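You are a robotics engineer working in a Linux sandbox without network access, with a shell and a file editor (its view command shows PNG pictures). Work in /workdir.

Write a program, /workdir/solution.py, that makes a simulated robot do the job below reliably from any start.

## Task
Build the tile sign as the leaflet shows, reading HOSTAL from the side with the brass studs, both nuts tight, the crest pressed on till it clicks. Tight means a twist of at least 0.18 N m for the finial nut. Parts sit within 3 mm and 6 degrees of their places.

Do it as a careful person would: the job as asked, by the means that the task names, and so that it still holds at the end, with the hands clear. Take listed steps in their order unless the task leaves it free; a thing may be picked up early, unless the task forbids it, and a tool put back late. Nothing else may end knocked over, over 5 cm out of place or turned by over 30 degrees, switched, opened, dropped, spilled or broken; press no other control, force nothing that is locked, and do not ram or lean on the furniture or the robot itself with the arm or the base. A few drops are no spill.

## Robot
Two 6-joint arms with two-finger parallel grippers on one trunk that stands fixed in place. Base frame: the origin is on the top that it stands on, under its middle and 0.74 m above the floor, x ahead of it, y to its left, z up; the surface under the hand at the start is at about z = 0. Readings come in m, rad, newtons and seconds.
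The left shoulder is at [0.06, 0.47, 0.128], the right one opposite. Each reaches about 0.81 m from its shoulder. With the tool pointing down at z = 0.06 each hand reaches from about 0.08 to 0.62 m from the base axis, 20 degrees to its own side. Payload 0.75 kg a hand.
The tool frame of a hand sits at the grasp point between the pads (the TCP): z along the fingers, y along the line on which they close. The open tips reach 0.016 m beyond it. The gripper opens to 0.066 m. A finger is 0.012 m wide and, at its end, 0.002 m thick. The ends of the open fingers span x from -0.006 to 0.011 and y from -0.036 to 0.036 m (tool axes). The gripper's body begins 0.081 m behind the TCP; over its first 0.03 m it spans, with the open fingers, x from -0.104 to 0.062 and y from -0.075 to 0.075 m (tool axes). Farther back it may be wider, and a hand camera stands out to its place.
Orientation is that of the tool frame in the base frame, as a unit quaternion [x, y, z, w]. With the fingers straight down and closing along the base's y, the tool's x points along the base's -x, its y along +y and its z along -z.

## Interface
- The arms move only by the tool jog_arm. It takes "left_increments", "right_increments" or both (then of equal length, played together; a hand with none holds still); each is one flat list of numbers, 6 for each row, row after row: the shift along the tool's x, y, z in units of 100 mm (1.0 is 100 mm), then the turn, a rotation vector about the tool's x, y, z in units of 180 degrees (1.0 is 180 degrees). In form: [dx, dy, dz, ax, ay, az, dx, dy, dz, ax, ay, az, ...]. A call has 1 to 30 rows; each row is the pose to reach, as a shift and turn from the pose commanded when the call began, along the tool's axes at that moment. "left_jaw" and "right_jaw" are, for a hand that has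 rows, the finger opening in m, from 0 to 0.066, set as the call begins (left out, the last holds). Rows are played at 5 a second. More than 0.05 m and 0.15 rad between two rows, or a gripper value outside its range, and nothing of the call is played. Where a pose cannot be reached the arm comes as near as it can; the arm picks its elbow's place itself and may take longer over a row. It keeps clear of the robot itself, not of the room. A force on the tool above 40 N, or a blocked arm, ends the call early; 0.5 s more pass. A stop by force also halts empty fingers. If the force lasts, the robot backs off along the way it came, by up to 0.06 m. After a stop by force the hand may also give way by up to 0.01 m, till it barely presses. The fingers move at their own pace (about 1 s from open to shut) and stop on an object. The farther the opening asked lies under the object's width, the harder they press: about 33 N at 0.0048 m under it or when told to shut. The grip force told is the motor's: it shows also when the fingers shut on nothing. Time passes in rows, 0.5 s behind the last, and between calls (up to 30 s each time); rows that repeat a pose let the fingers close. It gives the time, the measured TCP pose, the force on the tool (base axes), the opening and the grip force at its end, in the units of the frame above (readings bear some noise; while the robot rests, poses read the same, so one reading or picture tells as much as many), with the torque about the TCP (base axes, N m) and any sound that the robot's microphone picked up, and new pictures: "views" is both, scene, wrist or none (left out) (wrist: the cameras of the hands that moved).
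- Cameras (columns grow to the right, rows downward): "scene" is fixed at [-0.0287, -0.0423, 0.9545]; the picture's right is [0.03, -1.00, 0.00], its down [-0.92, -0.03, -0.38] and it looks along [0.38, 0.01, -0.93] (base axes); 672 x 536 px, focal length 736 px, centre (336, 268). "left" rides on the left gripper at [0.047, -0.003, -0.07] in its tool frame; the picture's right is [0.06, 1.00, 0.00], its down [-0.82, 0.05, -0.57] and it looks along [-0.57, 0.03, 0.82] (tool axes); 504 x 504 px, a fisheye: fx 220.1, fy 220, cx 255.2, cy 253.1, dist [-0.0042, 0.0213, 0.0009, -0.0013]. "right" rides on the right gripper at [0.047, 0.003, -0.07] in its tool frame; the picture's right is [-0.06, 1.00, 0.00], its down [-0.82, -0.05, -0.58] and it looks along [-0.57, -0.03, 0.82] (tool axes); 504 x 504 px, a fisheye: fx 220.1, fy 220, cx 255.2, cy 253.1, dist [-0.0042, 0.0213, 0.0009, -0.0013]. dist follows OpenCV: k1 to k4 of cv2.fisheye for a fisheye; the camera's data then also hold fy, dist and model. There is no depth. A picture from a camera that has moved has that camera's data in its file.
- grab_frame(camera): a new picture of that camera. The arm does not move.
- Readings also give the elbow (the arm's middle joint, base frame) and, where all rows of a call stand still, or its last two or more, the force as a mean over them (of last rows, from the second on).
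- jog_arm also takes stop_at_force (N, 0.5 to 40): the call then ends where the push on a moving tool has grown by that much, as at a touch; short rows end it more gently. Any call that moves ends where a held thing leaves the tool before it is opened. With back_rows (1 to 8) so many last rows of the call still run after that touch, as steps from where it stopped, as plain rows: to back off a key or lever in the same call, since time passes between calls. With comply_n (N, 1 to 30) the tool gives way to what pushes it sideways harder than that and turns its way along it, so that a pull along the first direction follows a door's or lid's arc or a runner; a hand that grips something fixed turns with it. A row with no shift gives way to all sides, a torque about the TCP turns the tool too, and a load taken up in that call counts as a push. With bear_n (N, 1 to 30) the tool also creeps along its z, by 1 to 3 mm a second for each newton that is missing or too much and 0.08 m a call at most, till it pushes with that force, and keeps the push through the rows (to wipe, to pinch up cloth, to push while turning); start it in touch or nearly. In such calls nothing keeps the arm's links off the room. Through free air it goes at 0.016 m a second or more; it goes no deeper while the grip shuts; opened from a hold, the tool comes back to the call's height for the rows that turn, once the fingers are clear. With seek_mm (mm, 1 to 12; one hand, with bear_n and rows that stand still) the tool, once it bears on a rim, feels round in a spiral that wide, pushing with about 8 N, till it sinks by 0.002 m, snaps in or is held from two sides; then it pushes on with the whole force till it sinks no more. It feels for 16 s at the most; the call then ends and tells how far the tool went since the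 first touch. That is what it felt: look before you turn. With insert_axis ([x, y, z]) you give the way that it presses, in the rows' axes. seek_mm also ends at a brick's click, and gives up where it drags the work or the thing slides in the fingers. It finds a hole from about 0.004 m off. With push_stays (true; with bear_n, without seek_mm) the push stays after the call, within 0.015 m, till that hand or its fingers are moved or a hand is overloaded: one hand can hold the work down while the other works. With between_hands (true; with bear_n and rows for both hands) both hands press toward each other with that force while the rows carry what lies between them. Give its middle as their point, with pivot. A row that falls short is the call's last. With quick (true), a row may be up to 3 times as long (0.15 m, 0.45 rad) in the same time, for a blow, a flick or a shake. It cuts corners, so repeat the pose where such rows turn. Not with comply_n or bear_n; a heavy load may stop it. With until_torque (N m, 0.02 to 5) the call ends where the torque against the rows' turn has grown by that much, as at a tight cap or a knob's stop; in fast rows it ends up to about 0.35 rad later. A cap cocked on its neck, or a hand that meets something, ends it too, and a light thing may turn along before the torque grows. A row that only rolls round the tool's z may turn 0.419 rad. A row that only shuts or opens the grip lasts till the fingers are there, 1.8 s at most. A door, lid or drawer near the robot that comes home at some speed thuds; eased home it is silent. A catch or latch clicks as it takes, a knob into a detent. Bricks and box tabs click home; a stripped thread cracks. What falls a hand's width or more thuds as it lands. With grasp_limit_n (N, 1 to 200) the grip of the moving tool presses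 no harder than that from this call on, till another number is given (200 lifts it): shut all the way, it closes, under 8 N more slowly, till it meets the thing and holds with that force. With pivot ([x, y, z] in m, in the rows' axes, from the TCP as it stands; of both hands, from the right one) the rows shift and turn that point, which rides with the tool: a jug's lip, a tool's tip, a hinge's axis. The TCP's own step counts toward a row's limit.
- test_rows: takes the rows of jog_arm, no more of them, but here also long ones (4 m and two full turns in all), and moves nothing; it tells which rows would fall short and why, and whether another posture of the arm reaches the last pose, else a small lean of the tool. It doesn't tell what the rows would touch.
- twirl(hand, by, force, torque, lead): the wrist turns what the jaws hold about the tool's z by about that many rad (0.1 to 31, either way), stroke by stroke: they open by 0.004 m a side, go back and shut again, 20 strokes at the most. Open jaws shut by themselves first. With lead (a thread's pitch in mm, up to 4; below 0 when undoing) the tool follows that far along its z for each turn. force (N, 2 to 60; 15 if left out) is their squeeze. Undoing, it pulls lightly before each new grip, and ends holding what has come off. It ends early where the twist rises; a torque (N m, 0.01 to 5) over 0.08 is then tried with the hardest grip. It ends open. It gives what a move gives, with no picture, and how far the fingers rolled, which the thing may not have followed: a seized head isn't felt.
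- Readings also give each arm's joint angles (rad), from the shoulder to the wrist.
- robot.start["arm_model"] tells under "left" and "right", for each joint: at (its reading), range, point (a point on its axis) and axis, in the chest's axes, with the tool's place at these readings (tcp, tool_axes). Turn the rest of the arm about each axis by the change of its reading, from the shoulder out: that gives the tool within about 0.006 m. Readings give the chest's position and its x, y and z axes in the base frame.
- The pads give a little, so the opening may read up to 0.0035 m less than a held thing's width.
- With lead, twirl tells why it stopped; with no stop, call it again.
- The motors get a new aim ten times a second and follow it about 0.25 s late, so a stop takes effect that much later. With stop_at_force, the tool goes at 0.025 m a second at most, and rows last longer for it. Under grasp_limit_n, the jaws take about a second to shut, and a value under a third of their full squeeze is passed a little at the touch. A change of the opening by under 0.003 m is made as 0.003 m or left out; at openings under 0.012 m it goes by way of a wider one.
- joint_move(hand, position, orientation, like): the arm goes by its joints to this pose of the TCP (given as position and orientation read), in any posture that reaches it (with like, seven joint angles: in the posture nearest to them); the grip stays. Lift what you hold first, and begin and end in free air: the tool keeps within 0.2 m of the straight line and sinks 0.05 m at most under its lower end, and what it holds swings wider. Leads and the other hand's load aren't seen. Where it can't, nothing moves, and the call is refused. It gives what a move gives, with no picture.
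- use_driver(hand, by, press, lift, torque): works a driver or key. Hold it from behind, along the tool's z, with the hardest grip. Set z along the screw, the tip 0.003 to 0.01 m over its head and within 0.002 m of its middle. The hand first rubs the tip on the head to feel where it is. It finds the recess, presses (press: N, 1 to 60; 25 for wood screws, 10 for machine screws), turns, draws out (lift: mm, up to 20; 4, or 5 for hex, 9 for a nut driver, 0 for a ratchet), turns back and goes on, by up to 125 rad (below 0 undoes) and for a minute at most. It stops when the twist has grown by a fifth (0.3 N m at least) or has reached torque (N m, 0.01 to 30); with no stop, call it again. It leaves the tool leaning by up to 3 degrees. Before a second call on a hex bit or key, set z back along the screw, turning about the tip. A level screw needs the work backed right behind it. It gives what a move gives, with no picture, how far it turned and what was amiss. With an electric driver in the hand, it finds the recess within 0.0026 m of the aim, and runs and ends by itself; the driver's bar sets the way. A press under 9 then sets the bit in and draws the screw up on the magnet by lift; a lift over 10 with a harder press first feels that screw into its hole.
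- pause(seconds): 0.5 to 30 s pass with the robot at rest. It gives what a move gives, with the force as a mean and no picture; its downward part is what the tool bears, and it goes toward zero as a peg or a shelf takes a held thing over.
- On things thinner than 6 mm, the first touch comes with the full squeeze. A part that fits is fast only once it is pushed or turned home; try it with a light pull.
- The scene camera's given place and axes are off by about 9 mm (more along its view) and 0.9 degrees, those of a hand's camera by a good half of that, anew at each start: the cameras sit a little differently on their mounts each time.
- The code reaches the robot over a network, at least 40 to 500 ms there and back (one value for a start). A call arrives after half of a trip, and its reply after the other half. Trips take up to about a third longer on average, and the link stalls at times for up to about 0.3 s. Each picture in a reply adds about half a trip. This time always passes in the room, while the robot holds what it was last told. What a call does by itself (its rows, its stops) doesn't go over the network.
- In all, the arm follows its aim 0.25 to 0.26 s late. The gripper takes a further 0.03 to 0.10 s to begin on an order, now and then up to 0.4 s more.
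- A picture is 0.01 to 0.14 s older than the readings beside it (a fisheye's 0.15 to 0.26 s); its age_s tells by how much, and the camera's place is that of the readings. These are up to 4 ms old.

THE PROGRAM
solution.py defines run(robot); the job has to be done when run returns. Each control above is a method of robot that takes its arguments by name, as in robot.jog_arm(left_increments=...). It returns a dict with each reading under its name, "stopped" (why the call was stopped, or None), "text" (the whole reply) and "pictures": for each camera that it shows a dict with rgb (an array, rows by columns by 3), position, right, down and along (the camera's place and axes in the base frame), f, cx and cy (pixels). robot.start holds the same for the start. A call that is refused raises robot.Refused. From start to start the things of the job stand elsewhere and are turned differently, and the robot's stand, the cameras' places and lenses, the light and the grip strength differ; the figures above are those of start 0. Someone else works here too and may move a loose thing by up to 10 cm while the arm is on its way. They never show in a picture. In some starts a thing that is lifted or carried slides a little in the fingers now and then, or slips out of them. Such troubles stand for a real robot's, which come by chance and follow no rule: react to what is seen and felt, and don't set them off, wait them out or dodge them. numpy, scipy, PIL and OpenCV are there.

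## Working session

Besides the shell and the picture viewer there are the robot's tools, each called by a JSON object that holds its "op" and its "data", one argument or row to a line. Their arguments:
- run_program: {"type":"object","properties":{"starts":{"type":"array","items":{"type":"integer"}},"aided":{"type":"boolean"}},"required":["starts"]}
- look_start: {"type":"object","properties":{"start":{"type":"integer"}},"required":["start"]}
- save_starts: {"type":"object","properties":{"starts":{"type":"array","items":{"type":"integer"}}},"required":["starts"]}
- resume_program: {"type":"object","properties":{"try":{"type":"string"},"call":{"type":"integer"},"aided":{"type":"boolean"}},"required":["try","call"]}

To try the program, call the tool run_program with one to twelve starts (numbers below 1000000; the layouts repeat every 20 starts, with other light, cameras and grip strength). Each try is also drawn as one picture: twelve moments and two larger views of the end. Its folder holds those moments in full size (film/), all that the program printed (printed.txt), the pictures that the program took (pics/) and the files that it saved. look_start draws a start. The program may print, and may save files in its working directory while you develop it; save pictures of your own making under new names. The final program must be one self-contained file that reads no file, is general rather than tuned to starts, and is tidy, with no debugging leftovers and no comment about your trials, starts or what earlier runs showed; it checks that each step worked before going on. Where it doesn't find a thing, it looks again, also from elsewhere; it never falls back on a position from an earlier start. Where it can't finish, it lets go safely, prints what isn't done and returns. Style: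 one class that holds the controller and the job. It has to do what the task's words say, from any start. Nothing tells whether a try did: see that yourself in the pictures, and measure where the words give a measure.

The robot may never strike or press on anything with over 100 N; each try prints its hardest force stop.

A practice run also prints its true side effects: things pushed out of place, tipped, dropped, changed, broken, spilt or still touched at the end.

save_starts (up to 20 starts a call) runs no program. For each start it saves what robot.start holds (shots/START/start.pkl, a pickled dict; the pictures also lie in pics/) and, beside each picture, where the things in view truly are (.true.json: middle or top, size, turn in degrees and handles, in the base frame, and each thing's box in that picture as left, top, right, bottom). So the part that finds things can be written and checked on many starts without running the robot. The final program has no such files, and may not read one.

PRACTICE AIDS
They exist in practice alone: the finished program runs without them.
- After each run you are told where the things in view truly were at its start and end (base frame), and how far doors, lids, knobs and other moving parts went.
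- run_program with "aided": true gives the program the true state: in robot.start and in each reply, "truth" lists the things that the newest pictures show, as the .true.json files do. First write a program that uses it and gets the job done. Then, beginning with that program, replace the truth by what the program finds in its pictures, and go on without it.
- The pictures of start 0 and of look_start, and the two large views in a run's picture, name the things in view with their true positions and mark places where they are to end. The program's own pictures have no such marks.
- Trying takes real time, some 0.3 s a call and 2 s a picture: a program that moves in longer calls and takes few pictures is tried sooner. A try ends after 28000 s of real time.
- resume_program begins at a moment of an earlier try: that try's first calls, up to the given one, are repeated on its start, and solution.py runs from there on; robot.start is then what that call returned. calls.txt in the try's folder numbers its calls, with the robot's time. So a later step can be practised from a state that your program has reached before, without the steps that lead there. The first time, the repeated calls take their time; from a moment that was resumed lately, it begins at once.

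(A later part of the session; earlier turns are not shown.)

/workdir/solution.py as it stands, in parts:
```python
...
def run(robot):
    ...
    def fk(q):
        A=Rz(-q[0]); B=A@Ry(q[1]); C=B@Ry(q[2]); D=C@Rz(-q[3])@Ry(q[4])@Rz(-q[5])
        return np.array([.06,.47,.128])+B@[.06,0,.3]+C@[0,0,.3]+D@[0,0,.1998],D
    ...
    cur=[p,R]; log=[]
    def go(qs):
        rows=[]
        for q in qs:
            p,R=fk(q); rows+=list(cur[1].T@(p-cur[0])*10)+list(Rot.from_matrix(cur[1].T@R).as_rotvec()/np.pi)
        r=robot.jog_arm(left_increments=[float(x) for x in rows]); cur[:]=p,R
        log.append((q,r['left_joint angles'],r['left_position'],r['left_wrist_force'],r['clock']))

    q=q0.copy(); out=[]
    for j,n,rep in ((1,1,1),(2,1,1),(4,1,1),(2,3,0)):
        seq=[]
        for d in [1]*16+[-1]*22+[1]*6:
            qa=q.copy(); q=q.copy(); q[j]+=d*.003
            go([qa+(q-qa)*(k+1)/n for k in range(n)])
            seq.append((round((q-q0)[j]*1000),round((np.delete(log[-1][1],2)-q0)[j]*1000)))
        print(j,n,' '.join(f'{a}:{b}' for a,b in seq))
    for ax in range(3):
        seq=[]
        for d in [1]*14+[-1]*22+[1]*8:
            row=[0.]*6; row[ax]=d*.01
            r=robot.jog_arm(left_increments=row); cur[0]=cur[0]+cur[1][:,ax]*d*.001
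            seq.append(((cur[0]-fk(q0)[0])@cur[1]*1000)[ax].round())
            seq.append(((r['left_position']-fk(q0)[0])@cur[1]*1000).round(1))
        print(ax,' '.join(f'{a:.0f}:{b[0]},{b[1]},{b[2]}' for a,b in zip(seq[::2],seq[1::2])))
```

{"op": "run_program", "data": {
  "starts": [3],
  "aided": true
}}

```text
start 3: the program ran to its end; ended at 289 s after 310 calls; force stops 0; side effects: none; picture: runs/007_start3/film.png
truly, at the start (base frame, m): sign stand middle [0.365, -0.065, 0.067], turned -91.0 degrees; blue letter tile middle [0.373, 0.275, 0.05], turned -91.0 degrees; yellow letter tile middle [0.409, -0.321, 0.05], turned -91.0 degrees; green letter tile middle [0.357, -0.405, 0.05], turned -91.0 degrees; orange letter tile middle [0.321, 0.191, 0.05], turned -91.0 degrees; red letter tile middle [0.421, 0.189, 0.05], turned -91.0 degrees; purple letter tile middle [0.309, -0.318, 0.05], turned -91.0 degrees; top bar middle [0.255, -0.062, 0.032], turned -91.0 degrees; finial nut middle [0.284, 0.227, 0.027], turned -81.0 degrees; finial nut middle [0.495, -0.152, 0.027], turned -36.0 degrees; flower crest middle [0.446, 0.034, 0.022], turned -37.0 degrees; beige work board middle [0.36, -0.065, 0.013], turned -91.0 degrees; tile sign leaflet middle [0.64, -0.1, 0.133], turned -90.0 degrees
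truly, at the end (base frame, m): sign stand middle [0.365, -0.065, 0.067], turned -91.0 degrees; blue letter tile middle [0.373, 0.275, 0.05], turned -91.0 degrees; yellow letter tile middle [0.409, -0.321, 0.05], turned -91.0 degrees; green letter tile middle [0.357, -0.405, 0.05], turned -91.0 degrees; orange letter tile middle [0.321, 0.191, 0.05], turned -91.0 degrees; red letter tile middle [0.421, 0.189, 0.05], turned -91.0 degrees; purple letter tile middle [0.309, -0.318, 0.05], turned -91.0 degrees; top bar middle [0.255, -0.062, 0.032], turned -91.0 degrees; finial nut middle [0.284, 0.227, 0.027], turned -81.0 degrees; finial nut middle [0.495, -0.152, 0.027], turned -36.0 degrees; flower crest middle [0.446, 0.034, 0.022], turned -37.0 degrees; beige work board middle [0.36, -0.065, 0.013], turned -91.0 degrees; tile sign leaflet middle [0.64, -0.1, 0.133], turned -90.0 degrees
9 30:39 27:30 24:32 21:39 18:25 15:23 12:16 9:16 6:16 3:11 0:11 -3:-1 -6:-1 -9:-1 -12:-10 -15:-7 -18:-12 -15:-17 -12:-12 -9:-1 -6:-3 -3:-7 0:-5
2 3 3:3 6:3 9:5 12:13 15:20 18:20 21:27 24:33 27:33 30:33 33:36 36:43 39:48 42:48 45:57 48:64 45:64 42:64 39:59 36:59 33:48 30:47 27:43 24:34 21:34 18:33 15:20 12:15 9:12 6:12 3:12 0:8 -3:6 -6:1 -9:1 -12:1 -15:-9 -18:-16 -15:-9 -12:-1 -9:-1 -6:-1 -3:3 0:3
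0 1:-0.3,4.8,11.8 2:0.9,6.3,14.8 3:2.1,8.3,18.3 4:2.2,8.5,18.6 5:2.8,8.7,17.8 6:3.4,8.9,17.7 7:5.0,9.1,17.6 8:5.4,9.1,17.5 9:5.8,9.3,17.7 10:7.3,9.7,17.9 11:7.6,9.6,17.8 12:9.7,9.3,18.8 13:11.2,8.9,18.1 14:11.9,8.6,17.6 13:12.0,8.6,17.9 12:12.3,8.8,17.8 11:13.1,8.7,17.7 10:12.6,8.2,16.4 9:11.6,6.6,13.9 8:10.7,5.7,12.3 7:10.6,5.1,10.7 6:9.3,4.0,9.7 5:8.8,3.9,9.7 4:7.7,3.1,9.9 3:7.3,2.9,10.3 2:5.8,2.6,11.1 1:4.1,2.4,10.0 0:3.9,2.5,9.9 -1:3.5,3.0,10.5 -2:1.7,3.6,10.7 -3:0.8,3.1,10.0 -4:0.1,2.9,10.4 -5:-1.7,3.7,10.6 -6:-1.8,3.7,10.5 -7:-2.4,3.6,10.9 -8:-3.7,4.1,10.0 -7:-4.0,3.5,9.7 -6:-4.2,3.4,9.6 -5:-4.5,3.7,10.9 -4:-3.9,4.9,13.0 -3:-3.1,7.0,16.8 -2:-3.0,6.9,16.8 -1:-3.0,7.4,17.6 0:-1.9,8.6,19.1
1 1:-1.7,8.7,19.1 2:-0.9,9.0,18.9 3:-0.2,9.1,18.5 4:0.5,9.7,18.9 5:1.2,10.2,19.3 6:1.0,11.5,19.9 7:0.8,12.4,20.2 8:1.2,12.7,19.3 9:1.9,13.5,19.0 10:1.6,14.7,19.9 11:1.4,15.4,19.7 12:1.3,16.3,19.7 13:1.1,17.0,19.5 14:0.9,17.6,19.5 13:0.8,17.7,19.5 12:0.8,17.7,19.4 11:1.1,17.8,19.2 10:1.5,17.6,19.0 9:1.4,17.6,18.7 8:0.8,16.5,16.3 7:0.8,16.1,15.7 6:0.4,14.7,13.5 5:0.4,14.6,13.3 4:0.6,12.5,11.7 3:0.4,11.7,11.4 2:-0.3,9.0,8.2 1:-0.3,8.8,8.1 0:-0.0,7.7,8.5 -1:0.2,6.2,8.6 -2:-0.4,5.7,8.8 -3:-0.4,4.3,8.3 -4:0.4,3.6,8.9 -5:0.4,3.4,8.8 -6:0.3,1.7,8.1 -7:0.2,1.4,8.4 -8:0.5,-0.1,8.3 -7:0.5,-0.1,8.3 -6:0.2,-0.4,8.3 -5:0.2,-0.3,8.4 -4:-0.4,-0.2,9.6 -3:-0.3,-0.1,9.8 -2:-0.3,0.1,10.0 -1:0.3,1.1,12.0 0:0.8,2.9,13.6
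2 1:0.8,3.4,14.8 2:0.5,3.3,14.9 3:0.5,4.0,16.5 4:0.5,4.6,18.0 5:0.5,4.7,18.0 6:0.3,5.0,18.8 7:0.3,5.1,18.8 8:-0.1,4.9,18.8 9:-0.3,4.7,18.9 10:-0.5,5.0,20.3 11:-0.4,5.6,21.7 12:-0.4,5.7,22.1 13:-0.8,5.6,22.4 14:-0.5,5.9,22.5 13:0.2,6.3,22.4 12:0.5,6.4,22.4 11:0.4,6.3,22.3 10:1.0,5.8,21.0 9:0.9,5.6,20.2 8:0.9,5.2,19.7 7:0.9,5.0,19.7 6:1.4,5.3,19.6 5:1.8,5.5,19.6 4:2.2,5.6,19.5 3:2.3,5.8,19.4 2:2.6,6.0,19.3 1:2.7,5.9,18.6 0:3.2,5.8,17.3 -1:3.4,5.8,17.1 -2:2.7,5.2,14.5 -3:2.9,5.9,14.2 -4:2.8,5.9,13.9 -5:3.1,5.9,13.0 -6:2.9,5.7,12.9 -7:2.9,5.7,12.6 -8:2.9,5.5,10.8 -7:2.6,5.1,10.1 -6:1.4,4.5,9.9 -5:1.6,4.7,9.8 -4:1.5,4.5,9.7 -3:1.0,4.3,9.7 -2:0.1,4.2,10.0 -1:0.2,4.3,10.0 0:-0.4,4.0,10.1
```

```bash
cd /workdir; cat runs/007*/printed.txt
```

```text
1 1 3:17 6:17 9:17 12:18 15:25 18:25 21:27 24:32 27:32 30:39 33:45 36:48 39:52 42:53 45:57 48:57 45:59 42:60 39:60 36:60 33:60 30:59 27:60 24:59 21:59 18:59 15:57 12:50 9:48 6:48 3:46 0:41 -3:41 -6:32 -9:32 -12:29 -15:27 -18:17 -15:17 -12:17 -9:17 -6:17 -3:17 0:17
2 1 3:12 6:12 9:13 12:27 15:27 18:31 21:34 24:34 27:41 30:43 33:47 36:57 39:66 42:66 45:66 48:68 45:68 42:68 39:64 36:59 33:52 30:45 27:43 24:43 21:38 18:33 15:31 12:19 9:13 6:10 3:6 0:-1 -3:-1 -6:-1 -9:-8 -12:-21 -15:-23 -18:-23 -15:-23 -12:-23 -9:-16 -6:-11 -3:-2 0:-4
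4 1 3:0 6:6 9:7 12:13 15:13 18:14 21:28 24:20 27:32 30:27 33:35 36:35 39:34 42:42 45:42 48:53 45:49 42:51 39:44 36:42 33:39 30:39 27:30 24:32 21:39 18:25 15:23 12:16 9:16 6:16 3:11 0:11 -3:-1 -6:-1 -9:-1 -12:-10 -15:-7 -18:-12 -15:-17 -12:-12 -9:-1 -6:-3 -3:-7 0:-5
2 3 3:3 6:3 9:5 12:13 15:20 18:20 21:27 24:33 27:33 30:33 33:36 36:43 39:48 42:48 45:57 48:64 45:64 42:64 39:59 36:59 33:48 30:47 27:43 24:34 21:34 18:33 15:20 12:15 9:12 6:12 3:12 0:8 -3:6 -6:1 -9:1 -12:1 -15:-9 -18:-16 -15:-9 -12:-1 -9:-1 -6:-1 -3:3 0:3
0 1:-0.3,4.8,11.8 2:0.9,6.3,14.8 3:2.1,8.3,18.3 4:2.2,8.5,18.6 5:2.8,8.7,17.8 6:3.4,8.9,17.7 7:5.0,9.1,17.6 8:5.4,9.1,17.5 9:5.8,9.3,17.7 10:7.3,9.7,17.9 11:7.6,9.6,17.8 12:9.7,9.3,18.8 13:11.2,8.9,18.1 14:11.9,8.6,17.6 13:12.0,8.6,17.9 12:12.3,8.8,17.8 11:13.1,8.7,17.7 10:12.6,8.2,16.4 9:11.6,6.6,13.9 8:10.7,5.7,12.3 7:10.6,5.1,10.7 6:9.3,4.0,9.7 5:8.8,3.9,9.7 4:7.7,3.1,9.9 3:7.3,2.9,10.3 2:5.8,2.6,11.1 1:4.1,2.4,10.0 0:3.9,2.5,9.9 -1:3.5,3.0,10.5 -2:1.7,3.6,10.7 -3:0.8,3.1,10.0 -4:0.1,2.9,10.4 -5:-1.7,3.7,10.6 -6:-1.8,3.7,10.5 -7:-2.4,3.6,10.9 -8:-3.7,4.1,10.0 -7:-4.0,3.5,9.7 -6:-4.2,3.4,9.6 -5:-4.5,3.7,10.9 -4:-3.9,4.9,13.0 -3:-3.1,7.0,16.8 -2:-3.0,6.9,16.8 -1:-3.0,7.4,17.6 0:-1.9,8.6,19.1
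1 1:-1.7,8.7,19.1 2:-0.9,9.0,18.9 3:-0.2,9.1,18.5 4:0.5,9.7,18.9 5:1.2,10.2,19.3 6:1.0,11.5,19.9 7:0.8,12.4,20.2 8:1.2,12.7,19.3 9:1.9,13.5,19.0 10:1.6,14.7,19.9 11:1.4,15.4,19.7 12:1.3,16.3,19.7 13:1.1,17.0,19.5 14:0.9,17.6,19.5 13:0.8,17.7,19.5 12:0.8,17.7,19.4 11:1.1,17.8,19.2 10:1.5,17.6,19.0 9:1.4,17.6,18.7 8:0.8,16.5,16.3 7:0.8,16.1,15.7 6:0.4,14.7,13.5 5:0.4,14.6,13.3 4:0.6,12.5,11.7 3:0.4,11.7,11.4 2:-0.3,9.0,8.2 1:-0.3,8.8,8.1 0:-0.0,7.7,8.5 -1:0.2,6.2,8.6 -2:-0.4,5.7,8.8 -3:-0.4,4.3,8.3 -4:0.4,3.6,8.9 -5:0.4,3.4,8.8 -6:0.3,1.7,8.1 -7:0.2,1.4,8.4 -8:0.5,-0.1,8.3 -7:0.5,-0.1,8.3 -6:0.2,-0.4,8.3 -5:0.2,-0.3,8.4 -4:-0.4,-0.2,9.6 -3:-0.3,-0.1,9.8 -2:-0.3,0.1,10.0 -1:0.3,1.1,12.0 0:0.8,2.9,13.6
2 1:0.8,3.4,14.8 2:0.5,3.3,14.9 3:0.5,4.0,16.5 4:0.5,4.6,18.0 5:0.5,4.7,18.0 6:0.3,5.0,18.8 7:0.3,5.1,18.8 8:-0.1,4.9,18.8 9:-0.3,4.7,18.9 10:-0.5,5.0,20.3 11:-0.4,5.6,21.7 12:-0.4,5.7,22.1 13:-0.8,5.6,22.4 14:-0.5,5.9,22.5 13:0.2,6.3,22.4 12:0.5,6.4,22.4 11:0.4,6.3,22.3 10:1.0,5.8,21.0 9:0.9,5.6,20.2 8:0.9,5.2,19.7 7:0.9,5.0,19.7 6:1.4,5.3,19.6 5:1.8,5.5,19.6 4:2.2,5.6,19.5 3:2.3,5.8,19.4 2:2.6,6.0,19.3 1:2.7,5.9,18.6 0:3.2,5.8,17.3 -1:3.4,5.8,17.1 -2:2.7,5.2,14.5 -3:2.9,5.9,14.2 -4:2.8,5.9,13.9 -5:3.1,5.9,13.0 -6:2.9,5.7,12.9 -7:2.9,5.7,12.6 -8:2.9,5.5,10.8 -7:2.6,5.1,10.1 -6:1.4,4.5,9.9 -5:1.6,4.7,9.8 -4:1.5,4.5,9.7 -3:1.0,4.3,9.7 -2:0.1,4.2,10.0 -1:0.2,4.3,10.0 0:-0.4,4.0,10.1
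```

```bash
cd /workdir; python3 - <<'EOF'
s=open('solution.py').read()
s=s[:s.index("    q=q0.copy(); out=[]")]+'''
    q=q0.copy(); out=[]
    for j,n in ((2,1),(4,1)):
        for d in [1]*14+[-1]*14:
            q=q.copy(); q[j]+=d*.003
            go([q]*n)
            m=np.delete(log[-1][1],2)
            out.append(f'{j} {round((q-q0)[j]*1000)} {np.round((m-q)*1000).astype(int)} {np.round((log[-1][2]-fk(q)[0])*1000,1)}')
    for d in [1]*8:
        q=q.copy(); q[2]+=d*.003; p,R=fk(q)
        r=robot.joint_move(hand='left',position=p.tolist(),orientation=Rot.from_matrix(R).as_quat().tolist())
        m=np.delete(r['left_joint angles'],2)
        out.append(f"jm {round((q-q0)[2]*1000)} {np.round((m-q)*1000).astype(int)} {np.round((r['left_position']-fk(q)[0])*1000,1)} {r['clock']}")
    open('o.txt','w').write('\\n'.join(out))
'''
open('solution.py','w').write(s)
EOF
```

```text
(no output)
```

{"op": "run_program", "data": {
  "starts": [3],
  "aided": true
}}

```text
start 3: the program ran to its end; ended at 58 s after 66 calls; force stops 0; side effects: none; picture: runs/008_start3/film.png
truly, at the start (base frame, m): sign stand middle [0.365, -0.065, 0.067], turned -91.0 degrees; blue letter tile middle [0.373, 0.275, 0.05], turned -91.0 degrees; yellow letter tile middle [0.409, -0.321, 0.05], turned -91.0 degrees; green letter tile middle [0.357, -0.405, 0.05], turned -91.0 degrees; orange letter tile middle [0.321, 0.191, 0.05], turned -91.0 degrees; red letter tile middle [0.421, 0.189, 0.05], turned -91.0 degrees; purple letter tile middle [0.309, -0.318, 0.05], turned -91.0 degrees; top bar middle [0.255, -0.062, 0.032], turned -91.0 degrees; finial nut middle [0.284, 0.227, 0.027], turned -81.0 degrees; finial nut middle [0.495, -0.152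, 0.027], turned -36.0 degrees; flower crest middle [0.446, 0.034, 0.022], turned -37.0 degrees; beige work board middle [0.36, -0.065, 0.013], turned -91.0 degrees; tile sign leaflet middle [0.64, -0.1, 0.133], turned -90.0 degrees
truly, at the end (base frame, m): sign stand middle [0.365, -0.065, 0.067], turned -91.0 degrees; blue letter tile middle [0.373, 0.275, 0.05], turned -91.0 degrees; yellow letter tile middle [0.409, -0.321, 0.05], turned -91.0 degrees; green letter tile middle [0.357, -0.405, 0.05], turned -91.0 degrees; orange letter tile middle [0.321, 0.191, 0.05], turned -91.0 degrees; red letter tile middle [0.421, 0.189, 0.05], turned -91.0 degrees; purple letter tile middle [0.309, -0.318, 0.05], turned -91.0 degrees; top bar middle [0.255, -0.062, 0.032], turned -91.0 degrees; finial nut middle [0.284, 0.227, 0.027], turned -81.0 degrees; finial nut middle [0.495, -0.152, 0.027], turned -36.0 degrees; flower crest middle [0.446, 0.034, 0.022], turned -37.0 degrees; beige work board middle [0.36, -0.065, 0.013], turned -91.0 degrees; tile sign leaflet middle [0.64, -0.1, 0.133], turned -90.0 degrees
```

```bash
cd /workdir; cat runs/008*/o.txt | tr -s ' '
```

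```text
2 3 [ 0 11 12 -5 2 3] [ -0.3 1.8 -10.1]
2 6 [ 0 13 9 -5 2 3] [ 0.2 1.3 -10. ]
2 9 [ 0 13 6 -5 4 3] [ 0.2 1. -9.1]
2 12 [ 0 13 3 -5 2 3] [ 0.7 0.3 -8. ]
2 15 [ 0 13 12 -5 -7 3] [ 0.6 0.3 -10.7]
2 18 [ 0 13 9 -5 -3 -1] [ 0.7 0.7 -10.4]
2 21 [ 0 13 12 -5 -5 -1] [ 0.4 0.6 -11. ]
2 24 [ 0 13 10 -5 -5 -1] [ 0.6 0.4 -10.4]
2 27 [ 0 13 11 -5 -7 -1] [ 0.5 0.1 -10.2]
2 30 [ 0 13 8 -3 0 -1] [ 0. 0.9 -9.8]
2 33 [ 0 13 5 -3 0 -1] [ 0.4 0.4 -8.9]
2 36 [ 0 13 9 -3 -7 -1] [ 0.4 0.1 -10.2]
2 39 [ 0 13 9 -3 -8 -1] [ 0.9 -0.1 -10.2]
2 42 [ 0 13 13 -3 0 -1] [ -0.7 1.5 -11.6]
2 39 [ 0 13 15 -3 0 -1] [ -0.7 2. -12.6]
2 36 [ 0 15 18 -3 0 -1] [ -1. 2.3 -13.6]
2 33 [ 0 15 19 -2 -8 -1] [ -0.2 0.8 -13.4]
2 30 [ 0 15 22 -2 -8 -1] [ -0.5 1.2 -14.4]
2 27 [ 0 15 18 -2 0 -1] [ -0.9 2.2 -13.3]
2 24 [ 0 15 12 -2 6 -1] [ -1. 2.1 -11.3]
2 21 [ 0 15 13 -5 -1 -1] [ 0. 1.5 -12.5]
2 18 [ 0 15 15 -5 2 -1] [ -0.4 2.1 -13. ]
2 15 [ 0 15 16 -5 4 -1] [ -0.6 2.4 -13.3]
2 12 [ 0 15 15 -3 2 -1] [ -0.6 2.3 -13.1]
2 9 [ 0 15 10 -5 4 -1] [ -0.4 1.6 -11.7]
2 6 [ 0 15 13 -2 4 -1] [ -1.3 1.7 -12.2]
2 3 [ 0 15 9 0 7 -1] [ -1.1 1.5 -11. ]
2 0 [ 0 17 5 -2 11 -1] [ -1. 1.6 -11.5]
4 3 [ 0 18 5 -2 8 -1] [ -0.7 1.1 -11.2]
4 6 [ 0 18 3 -2 5 -1] [ -0.1 0.4 -11. ]
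4 9 [ 0 18 10 -2 -5 -1] [ 0.5 -0.2 -12.6]
4 12 [ 0 18 10 -2 4 -1] [ -0.4 1. -12.8]
4 15 [ 0 18 8 -3 3 -1] [ -0. 0.8 -12.7]
4 18 [ 0 18 8 -3 0 -1] [ 0.3 0.3 -12.5]
4 21 [ 0 18 10 -3 2 -1] [ 0. 0.7 -12.8]
4 24 [ 0 18 8 -3 1 -1] [ 0.1 0.6 -12.7]
4 27 [ 0 18 8 -3 -2 -1] [ 0.4 0.1 -12.6]
4 30 [ 0 18 8 -3 4 -1] [ -0.3 0.9 -12.7]
4 33 [ 0 18 8 -3 1 -1] [ 0. 0.5 -12.6]
4 36 [ 0 18 8 -3 -2 -1] [ 0.4 0. -12.4]
4 39 [ 0 18 8 -3 0 -1] [ 0.4 0.6 -12.5]
4 42 [ 0 18 8 -3 -3 -1] [ 0.6 0.1 -12.4]
4 39 [ 0 18 8 -3 5 -1] [ -0.1 1.4 -12.6]
4 36 [ 0 18 8 -3 10 -1] [ -0.4 1.8 -12.6]
4 33 [ 0 18 8 -2 4 -1] [ -0.3 0.9 -12.5]
4 30 [ 0 18 8 0 7 -1] [ -0.6 1.4 -12.5]
4 27 [ 0 18 6 -3 3 -1] [ 0.1 1.2 -12.6]
4 24 [ 0 18 6 -3 4 -1] [ -0. 1.4 -12.7]
4 21 [ 0 18 6 -3 4 -1] [ 0.2 1.1 -12.6]
4 18 [ 0 18 12 -2 -4 -3] [ 0.5 0.2 -13.8]
4 15 [ 0 18 12 -2 1 -3] [ 0.1 0.9 -14.1]
4 12 [ 0 18 12 -2 4 -3] [ -0.3 1.4 -14.1]
4 9 [ 0 18 12 -5 4 -3] [ 0.2 1.6 -14.3]
4 6 [ 0 18 8 -5 7 -3] [ -0. 1.9 -13.3]
4 3 [ 0 18 6 -3 -1 -3] [ 0.8 0.1 -12.5]
4 0 [ 0 18 8 -3 2 -3] [ 0.4 0.6 -12.8]
jm 3 [ 0 18 5 -3 0 -3] [ 0.7 0.1 -11.7] 52.2
jm 6 [ 0 18 2 -3 2 -3] [ 0.8 -0. -10.9] 53.1
jm 9 [ 0 18 3 -3 0 -3] [ 0.8 -0. -11.1] 54.0
jm 12 [ 0 18 1 -3 2 -3] [ 0.9 -0.2 -10.3] 54.8
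jm 15 [ 0 18 4 -3 -1 -3] [ 1.1 -0.3 -11.3] 55.7
jm 18 [ 0 18 1 -3 -1 -3] [ 1.3 -0.6 -10.6] 56.6
jm 21 [ 0 18 3 -3 -1 -3] [ 1.1 -0.4 -10.9] 57.4
jm 24 [ 0 18 3 -3 -1 -3] [ 1. -0.4 -11.3] 58.3
```

```bash
cd /workdir && ls -la && cat geo.py && cat eng.py && cat shapes.py
```

```text
total 120
drwxr-xr-x  7 agent agent 4096 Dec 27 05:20 .
drwxr-xr-x 22 root  root  4096 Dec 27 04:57 ..
-rw-r--r--  1 agent agent 1947 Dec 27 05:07 ba.py
-rw-r--r--  1 agent agent 4290 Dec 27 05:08 ba0.pkl
-rw-r--r--  1 agent agent 3524 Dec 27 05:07 cams0.pkl
-rw-r--r--  1 agent agent 4172 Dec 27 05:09 cams14.pkl
-rw-r--r--  1 agent agent 8236 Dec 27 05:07 eng.py
-rw-r--r--  1 agent agent 1497 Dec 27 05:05 geo.py
drwxr-xr-x  2 agent agent 4096 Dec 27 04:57 pics
drwxr-xr-x  9 agent agent 4096 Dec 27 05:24 runs
-rw-r--r--  1 agent agent 2689 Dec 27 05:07 shapes.py
drwxr-xr-x 22 agent agent 4096 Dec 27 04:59 shots
-rw-r--r--  1 agent agent 1718 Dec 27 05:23 solution.py
drwxr-xr-x  3 agent agent 4096 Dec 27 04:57 start0
-rw-r--r--  1 agent agent  961 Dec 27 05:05 t1.py
-rw-r--r--  1 agent agent  659 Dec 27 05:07 t2.py
-rw-r--r--  1 agent agent  931 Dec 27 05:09 t3.py
-rw-r--r--  1 agent agent 2126 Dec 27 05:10 t4.py
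-rw-r--r--  1 agent agent 1463 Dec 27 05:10 t5.py
-rw-r--r--  1 agent agent 3472 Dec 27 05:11 t6.py
-rw-r--r--  1 agent agent 1592 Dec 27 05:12 t7.py
-rw-r--r--  1 agent agent 1045 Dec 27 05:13 t8.py
-rw-r--r--  1 agent agent 1480 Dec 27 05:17 t9.py
drwxr-xr-x  2 agent agent 4096 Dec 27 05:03 v
-rw-r--r--  1 agent agent  613 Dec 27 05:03 zoom.py
import numpy as np, cv2
from scipy.spatial.transform import Rotation as Rot

def pose(p=(0,0,0),R=None):
    T=np.eye(4); T[:3,3]=p
    if R is not None: T[:3,:3]=R
    return T
def turn(axis,deg):
    return Rot.from_euler(axis,deg,degrees=True).as_matrix()
def inv(T):
    return pose(-T[:3,:3].T@T[:3,3],T[:3,:3].T)
def move(T,P): return np.asarray(P)@T[:3,:3].T+T[:3,3]
def unit(v):
    v=np.asarray(v,float); return v/np.maximum(np.linalg.norm(v,axis=-1,keepdims=True),1e-12)
def campose(pic):
    R=np.array([pic['right'],pic['down'],pic['along']],float).T
    u,_,vt=np.linalg.svd(R)
    return pose(pic['position'],u@vt)
def project(pic,Q):
    if 'dist' not in pic:
        z=np.maximum(Q[...,2],1e-4)
        return np.stack([pic['f']*Q[...,0]/z+pic['cx'],pic['f']*Q[...,1]/z+pic['cy']],-1)-.5
    r=np.maximum(np.hypot(Q[...,0],Q[...,1]),1e-9); t=np.arctan2(r,Q[...,2]); k=pic['dist']; t2=np.minimum(t*t,2.2)
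    d=t*(1+t2*(k[0]+t2*(k[1]+t2*(k[2]+t2*k[3]))))/r
    return np.stack([pic['f']*Q[...,0]*d+pic['cx'],pic['fy']*Q[...,1]*d+pic['cy']],-1)-.5
def rays(pic,uv):
    uv=np.asarray(uv,float)+.5
    x=(uv[...,0]-pic['cx'])/pic['f']; y=(uv[...,1]-pic['cy'])/pic.get('fy',pic['f'])
    if 'dist' not in pic: return unit(np.stack([x,y,np.ones_like(x)],-1))
    d=np.maximum(np.hypot(x,y),1e-9); t=d.copy(); k=pic['dist']
    for _ in range(5):
        t2=np.minimum(t*t,2.2); t=d/(1+t2*(k[0]+t2*(k[1]+t2*(k[2]+t2*k[3]))))
    s=np.sin(t)/d
    return np.stack([x*s,y*s,np.cos(t)],-1)
from geo import *
PAINT=dict(table=(185,128,75),board=(200,188,150),iron=(85,82,80),wood=(205,165,105),brass=(215,175,70),steel=(190,195,200),
  glaze=(240,238,230),clay=(150,95,60),hole=(25,25,25),cobalt=(50,80,170),
  H=(50,65,150),O=(225,190,50),S=(50,135,60),T=(225,130,60),A=(175,45,35),L=(140,85,160))

def box(lo,hi,paint,n=None,edges=True,faces=None):
    lo,hi=np.array(lo,float)/1000,np.array(hi,float)/1000
    return dict(kind='box',c=(lo+hi)/2,h=abs(hi-lo)/2,paint=np.array([PAINT[(faces or {}).get(k,paint)] for k in('-x','+x','-y','+y','-z','+z')],float),n=n,edges=edges)
def rod(c,r,half,paint,axis=2,edges=True):
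    return dict(kind='rod',c=np.array(c,float)/1000,r=r/1000,half=half/1000,axis=axis,paint=np.array(PAINT[paint],float),edges=edges)
def ball(c,r,paint):
    return dict(kind='ball',c=np.array(c,float)/1000,r=r/1000,paint=np.array(PAINT[paint],float),edges=True)

def hit(s,o,d):
    """distance and normal"""
    o=o-s['c']; N=len(d)
    if s['kind']=='box':
        i=1/np.where(abs(d)<1e-9,1e-9,d); m=-o*i; k=abs(i)*s['h']
        t0=m-k; a=t0.argmax(1); t=t0[np.arange(N),a]
        ok=(t<(m+k).min(1))&(t>0)
        n=np.zeros((N,3)); sg=d[np.arange(N),a]<0; n[np.arange(N),a]=2.*sg-1
        return np.where(ok,t,np.inf),n,s['paint'][2*a+sg]
    if s['kind']=='ball':
        b=d@o; q=b*b-o@o+s['r']**2; t=-b-np.sqrt(np.maximum(q,0))
        return np.where((q>0)&(t>0),t,np.inf),(o+t[:,None]*d)/s['r'],np.broadcast_to(s['paint'],(N,3))
    a=s['axis']; w=np.ones(3); w[a]=0
    A=np.maximum((d*d)@w,1e-12); b=d@(o*w); q=b*b-A*((o*o)@w-s['r']**2); rt=np.sqrt(np.maximum(q,0))
    i=1/np.where(abs(d[:,a])<1e-9,1e-9,d[:,a]); m=-o[a]*i; k=abs(i)*s['half']
    ts=(-b-rt)/A; t=np.maximum(ts,m-k); ok=(q>0)&(t<np.minimum((-b+rt)/A,m+k))&(t>0)
    n=np.where((ts>m-k)[:,None],(o+t[:,None]*d)*w/s['r'],-np.sign(d[:,a:a+1])*(1-w))
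    return np.where(ok,t,np.inf),n,np.broadcast_to(s['paint'],(N,3))

def cast(bodies,eye,D):
    t=np.where(D[:,2]<-1e-3,-eye[2]/np.minimum(D[:,2],-1e-3),9.)
    col=np.tile(np.array(PAINT['table'],float),(len(D),1)); who=np.full(len(D),-1)
    for k,b in enumerate(bodies):
        R=b['T'][:3,:3]; o=R.T@(eye-b['T'][:3,3]); d=D@R
        for s in b['solids']:
            rad=np.linalg.norm(s['h']) if s['kind']=='box' else np.hypot(s['r'],s.get('half',0))
            v=s['c']-o; al=d@v
            idx=np.nonzero(v@v-al*al<rad*rad*1.01)[0]
            if not len(idx): continue
            ts,n,c=hit(s,o,d[idx]); m=ts<t[idx]; j=idx[m]
            t[j]=ts[m]; who[j]=k
            col[j]=c[m]*(0.68+0.32*np.clip(n[m]@R[2],-.3,1))[:,None]
    return t,col,who

def outline(s,o):
    """edge points and tangents, body frame, seen from o"""
    c=s['c']; v=o-c
    if s['kind']=='box':
        h=s['h']; P=[];T=[]
        for a in range(3):
            b,d=(a+1)%3,(a+2)%3
            n=s['n'][a] if s['n'] else int(np.clip(round(2*h[a]/0.0025),1,110))
            for i in(-1,1):
                for j in(-1,1):
                    p=np.zeros((n,3)); p[:,a]=((np.arange(n)+.5)/n*2-1)*h[a]; p[:,b]=i*h[b]; p[:,d]=j*h[d]
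                    P.append(p+c); T.append(np.tile(np.eye(3)[a],(n,1)))
        return np.vstack(P),np.vstack(T)
    ang=np.arange(36)*np.pi/18; co,si=np.cos(ang)[:,None],np.sin(ang)[:,None]
    if s['kind']=='ball':
        L=np.linalg.norm(v); w=v/L; e1=unit(np.cross(w,[.31,.53,.79])); e2=np.cross(w,e1); r=s['r']
        return c+w*r*r/L+r*np.sqrt(1-(r/L)**2)*(co*e1+si*e2),co*e2-si*e1
    E=np.eye(3); a=s['axis']; w,e1,e2=E[a],E[(a+1)%3],E[(a+2)%3]; r=s['r']
    P=[c+sg*s['half']*w+r*(co*e1+si*e2) for sg in(-1,1)]; T=[co*e2-si*e1]*2
    L=np.hypot(v@e1,v@e2); phi=np.arctan2(v@e2,v@e1); al=np.arccos(min(1,r/max(L,1e-9)))
    for sg in(-1,1):
        P.append(c+r*(np.cos(phi+sg*al)*e1+np.sin(phi+sg*al)*e2)+np.linspace(-.85,.85,8)[:,None]*s['half']*w); T.append(np.tile(w,(8,1)))
    return np.vstack(P),np.vstack(T)

def body_outline(b,eye):
    o=move(inv(b['T']),eye); L=[outline(s,o) for s in b['solids'] if s['edges']]
    return np.vstack([x[0] for x in L]),np.vstack([x[1] for x in L])

def sample(img,uv):
    sh=uv.shape[:-1]; u=uv.reshape(sh[0],-1,2).astype(np.float32)
    return cv2.remap(img,u[...,0],u[...,1],cv2.INTER_LINEAR,borderMode=cv2.BORDER_REPLICATE).reshape(sh+img.shape[2:])

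def expect(pic,C,bodies,free,side=1.6,mincon=22,space=2.5):
    eye=C[:3,3]; Ci=inv(C); H,W=free.shape
    P=[];T=[];K=[];I=[];PL=[]
    for k,b in enumerate(bodies):
        if b.get('mute'): continue
        p,t=body_outline(b,eye); PL.append(p); P.append(move(b['T'],p)); T.append(t@b['T'][:3,:3].T); K.append(np.full(len(p),k)); I.append(np.arange(len(p)))
    P,T,K,I,PL=map(np.concatenate,(P,T,K,I,PL))
    Q=move(Ci,P); uv=project(pic,Q); tg=project(pic,move(Ci,P+T*1e-4))-uv
    ok=(uv[:,0]>3)&(uv[:,0]<W-4)&(uv[:,1]>3)&(uv[:,1]<H-4)&(Q[:,2]>0.005)
    ok[ok]=free[uv[ok,1].round().astype(int),uv[ok,0].round().astype(int)]>0
    j=np.nonzero(ok)[0]; dist=np.linalg.norm(P[j]-eye,axis=1)
    t,_,_=cast(bodies,eye,(P[j]-eye)/dist[:,None]); j=j[t>dist-0.0004]
    tg=unit(tg[j]); nr=np.stack([-tg[:,1],tg[:,0]],1)
    key=np.c_[np.floor(uv[j]/space),np.round(np.arctan2(nr[:,1],nr[:,0])%np.pi*1.3),I[j]//100000,K[j]]
    first=np.sort(np.unique(key,axis=0,return_index=True)[1]); j=j[first]; nr=nr[first]
    n=len(j); off=np.array([-side,-.35,.35,side])
    U=uv[j][None]+off[:,None,None]*nr[None]
    _,col,who=cast(bodies,eye,rays(pic,U.reshape(-1,2))@C[:3,:3].T); col=col.reshape(4,n,3); who=who.reshape(4,n)
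    mute=np.array([bool(b.get('mute')) for b in bodies]+[False])
    e=col[2]-col[1]; con=np.linalg.norm(e,axis=1)
    good=(con>mincon)&(np.linalg.norm(col[0]-col[1],axis=1)+np.linalg.norm(col[3]-col[2],axis=1)<0.5*con)&~mute[who].any(0)
    j=j[good]
    return dict(P=PL[j],k=K[j],i=I[j],uv=uv[j],n=nr[good],e=e[good],col=col[1:3,good])

def measure(img,free,E,reach):
    s=np.arange(-reach-1.5,reach+1.51,.5); n=E['n']; tg=np.stack([n[:,1],-n[:,0]],1)
    U=E['uv'][:,None]+s[None,:,None]*n[:,None]
    prof=sum(sample(img,U+a*tg[:,None]) for a in(-1,0,1))/3
    con=np.linalg.norm(E['e'],axis=1)
    v=np.einsum('nsc,nc->ns',prof,E['e']/con[:,None])
    g=v[:,4:]-v[:,:-4]+0.5*(v[:,3:-1]-v[:,1:-3]); s=s[2:-2]
    g=g/(1.3*con[:,None])
    fr=sample(free,U[:,2:-2])>250
    peak=(g[:,1:-1]>=g[:,:-2])&(g[:,1:-1]>g[:,2:])&fr[:,1:-1]
    sc=np.where(peak,np.minimum(g[:,1:-1],1.)*np.exp(-.5*(s[1:-1]/reach)**2),-1)
    b=sc.argmax(1)+1; r=np.arange(len(b)); a,m,c=g[r,b-1],g[r,b],g[r,b+1]
    d=s[b]+.25*(a-c)/np.minimum(a-2*m+c,-1e-6)
    ok=(sc.max(1)>0)&(m>.2)&(m*con>7)
    return np.where(ok,d,0),ok,m

def jac(pic,Q,n):
    u=project(pic,Q)
    return np.stack([((project(pic,Q+e*1e-5)-u)*n).sum(1)/1e-5 for e in np.eye(3)],1)
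def nudge(T,x,about=None):
    about=T[:3,3] if about is None else about
    R=Rot.from_rotvec(x[3:]).as_matrix()
    return pose(about+R@(T[:3,3]-about)+x[:3],R@T[:3,:3])
def gap(T,T0):
    return np.r_[T[:3,3]-T0[:3,3],Rot.from_matrix(T[:3,:3]@T0[:3,:3].T).as_rotvec()]

def fitcam(pic,C,bodies,free,reaches=(20,12,7,4,2.5),sig=(.01,.07)):
    img=pic['rgb'].astype(np.float32); C0=C
    W0=np.diag(1/np.repeat(sig,3)**2)
    for reach in reaches:
        E=expect(pic,C,bodies,free); d,ok,m=measure(img,free,E,reach)
        P=np.einsum('nij,nj->ni',np.array([b['T'][:3,:3] for b in bodies])[E['k']],E['P'])+np.array([b['T'][:3,3] for b in bodies])[E['k']]
        tgt=E['uv']+d[:,None]*E['n']
        for c in np.geomspace(reach*.6,max(.6,reach*.12),5):
            Q=move(inv(C),P); r=((project(pic,Q)-tgt)*E['n']).sum(1)
            G=jac(pic,Q,E['n'])@C[:3,:3].T; J=-np.c_[G,np.cross(P-C[:3,3],G)]
            w=ok/(1+(r/c)**2)**2
            x=-np.linalg.solve((J.T*w)@J+W0,(J.T*w)@r+W0@gap(C,C0)); C=nudge(C,x)
    E.update(d=d,ok=ok,r=r,m=m)
    return C,E

def draw(pic,E,s=2,gamma=.7):
    im=cv2.resize((255*(pic['rgb'][:,:,::-1]/255.)**gamma).astype(np.uint8),None,fx=s,fy=s,interpolation=cv2.INTER_CUBIC)
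    for i,u in enumerate(E['uv']):
        c=(0,255,0) if 'ok' not in E or (E['ok'][i] and abs(E['r'][i])<.7) else ((0,0,255) if E['ok'][i] else (255,0,255))
        cv2.circle(im,tuple(((u+.5)*s*16-8).astype(int)),14 if s>1 else 1,c,-1,cv2.LINE_AA,4)
    return im
from eng import *
PAR=dict(pt=6.,rw=7.5,rt=14.,pitch=56.,fw=6.,fi=4.6,web=2.4,ph=68.,webh=66.,ew=7.5,e0=162.,e1=174.,e2=184.,eh=89.,sy=177.,sr=3.,bx=-23.,by=140.,br=3.,bz=6.,
 bt=6.,hr=3.6,ty=5.,tx=2.5,hx=8.,hy=30.,hz=26.,ry=110.,rw2=5.,rx=22.,rz=22.,bdx=165.,bdy=420.)
def stand(p):
    S=[box((-35,-192,0),(35,192,p['pt']),'iron',(20,110,1)),box((-p['rw'],-p['e2'],p['pt']),(p['rw'],p['e2'],p['rt']),'iron',(4,110,2))]
    for k in range(-2,3):
        y=k*p['pitch']
        for s in(-1,1): S.append(box((s*p['fi'],y-p['fw'],p['rt']),(s*p['rw'],y+p['fw'],p['ph']),'iron',(1,5,16)))
        S.append(box((-p['fi'],y-p['web'],p['rt']),(p['fi'],y+p['web'],p['webh']),'iron',edges=False))
    for s in(-1,1):
        S.append(box((-p['ew'],s*p['e1'],p['rt']),(p['ew'],s*p['e2'],p['eh']),'iron',(6,4,22)))
        for t in(-1,1): S.append(box((t*p['fi'],s*p['e0'],p['rt']),(t*p['ew'],s*p['e1'],p['eh']),'iron',(1,4,22)))
        S.append(box((-p['fi'],s*(3*p['pitch']-p['web']),p['rt']),(p['fi'],s*p['e1'],p['eh']-6),'iron',edges=False))
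        S.append(rod((0,s*p['sy'],(109+p['eh'])/2),p['sr'],(109-p['eh'])/2,'steel'))
    for k in(-1,0,1): S.append(ball((p['bx'],k*p['by'],p['bz']),p['br'],'brass'))
    return S
def bar(p):
    S=[box((-10,-190,0),(10,190,p['bt']),'iron',(8,110,2)),box((-p['tx'],-p['ty'],p['bt']),(p['tx'],p['ty'],19),'iron',(2,4,4))]
    for s in(-1,1): S.append(rod((0,s*p['sy'],p['bt']),p['hr'],.02,'hole'))
    return S
HOLD=[(5,340),(55,-255),(5,-340),(-45,255),(55,255),(-45,-255)]
def board(p):
    S=[box((-p['bdx'],-p['bdy'],0),(p['bdx'],p['bdy'],12),'board',(60,110,1))]
    for x,y in HOLD: S.append(box((x-p['hx'],y-p['hy'],12),(x+p['hx'],y+p['hy'],p['hz']),'wood',(5,16,4)))
    for s in(-1,1): S.append(box((-105-p['rx'],s*p['ry']-p['rw2'],12),(-105+p['rx'],s*p['ry']+p['rw2'],p['rz']),'wood',(14,4,3)))
    return S
def tile(c): return [box((-4,-25,0),(4,25,75),'glaze',(3,20,28),faces={'-x':c,'+x':'clay'})]
def world(p,B,Ts=None):
    b=[dict(name='board',T=B,solids=board(p)),dict(name='stand',T=B@pose((.005,0,.012)),solids=stand(p)),dict(name='bar',T=B@pose((-.105,0,.022)),solids=bar(p))]
    for c,(x,y) in zip('HOSTAL',HOLD): b.append(dict(name=c,T=B@pose((x/1000,y/1000,.012)),solids=tile(c)))
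    return b
def freemask(pic,h):
    m=np.zeros((504,504),np.uint8); cv2.circle(m,(252,252),244,255,-1)
    for poly in ([(193,208),(193,236),(145,410),(112,450),(0,450),(0,250),(70,250)],[(322,216),(322,244),(362,415),(392,455),(504,455),(504,255),(440,255)],[(0,430),(504,430),(504,504),(0,504)]):
        q=np.array(poly)
        if h=='right': q=q+np.where(q[:,:1]<252,[0,8],[0,-10])
        cv2.fillPoly(m,[q.astype(np.int32)],0)
    return m
```

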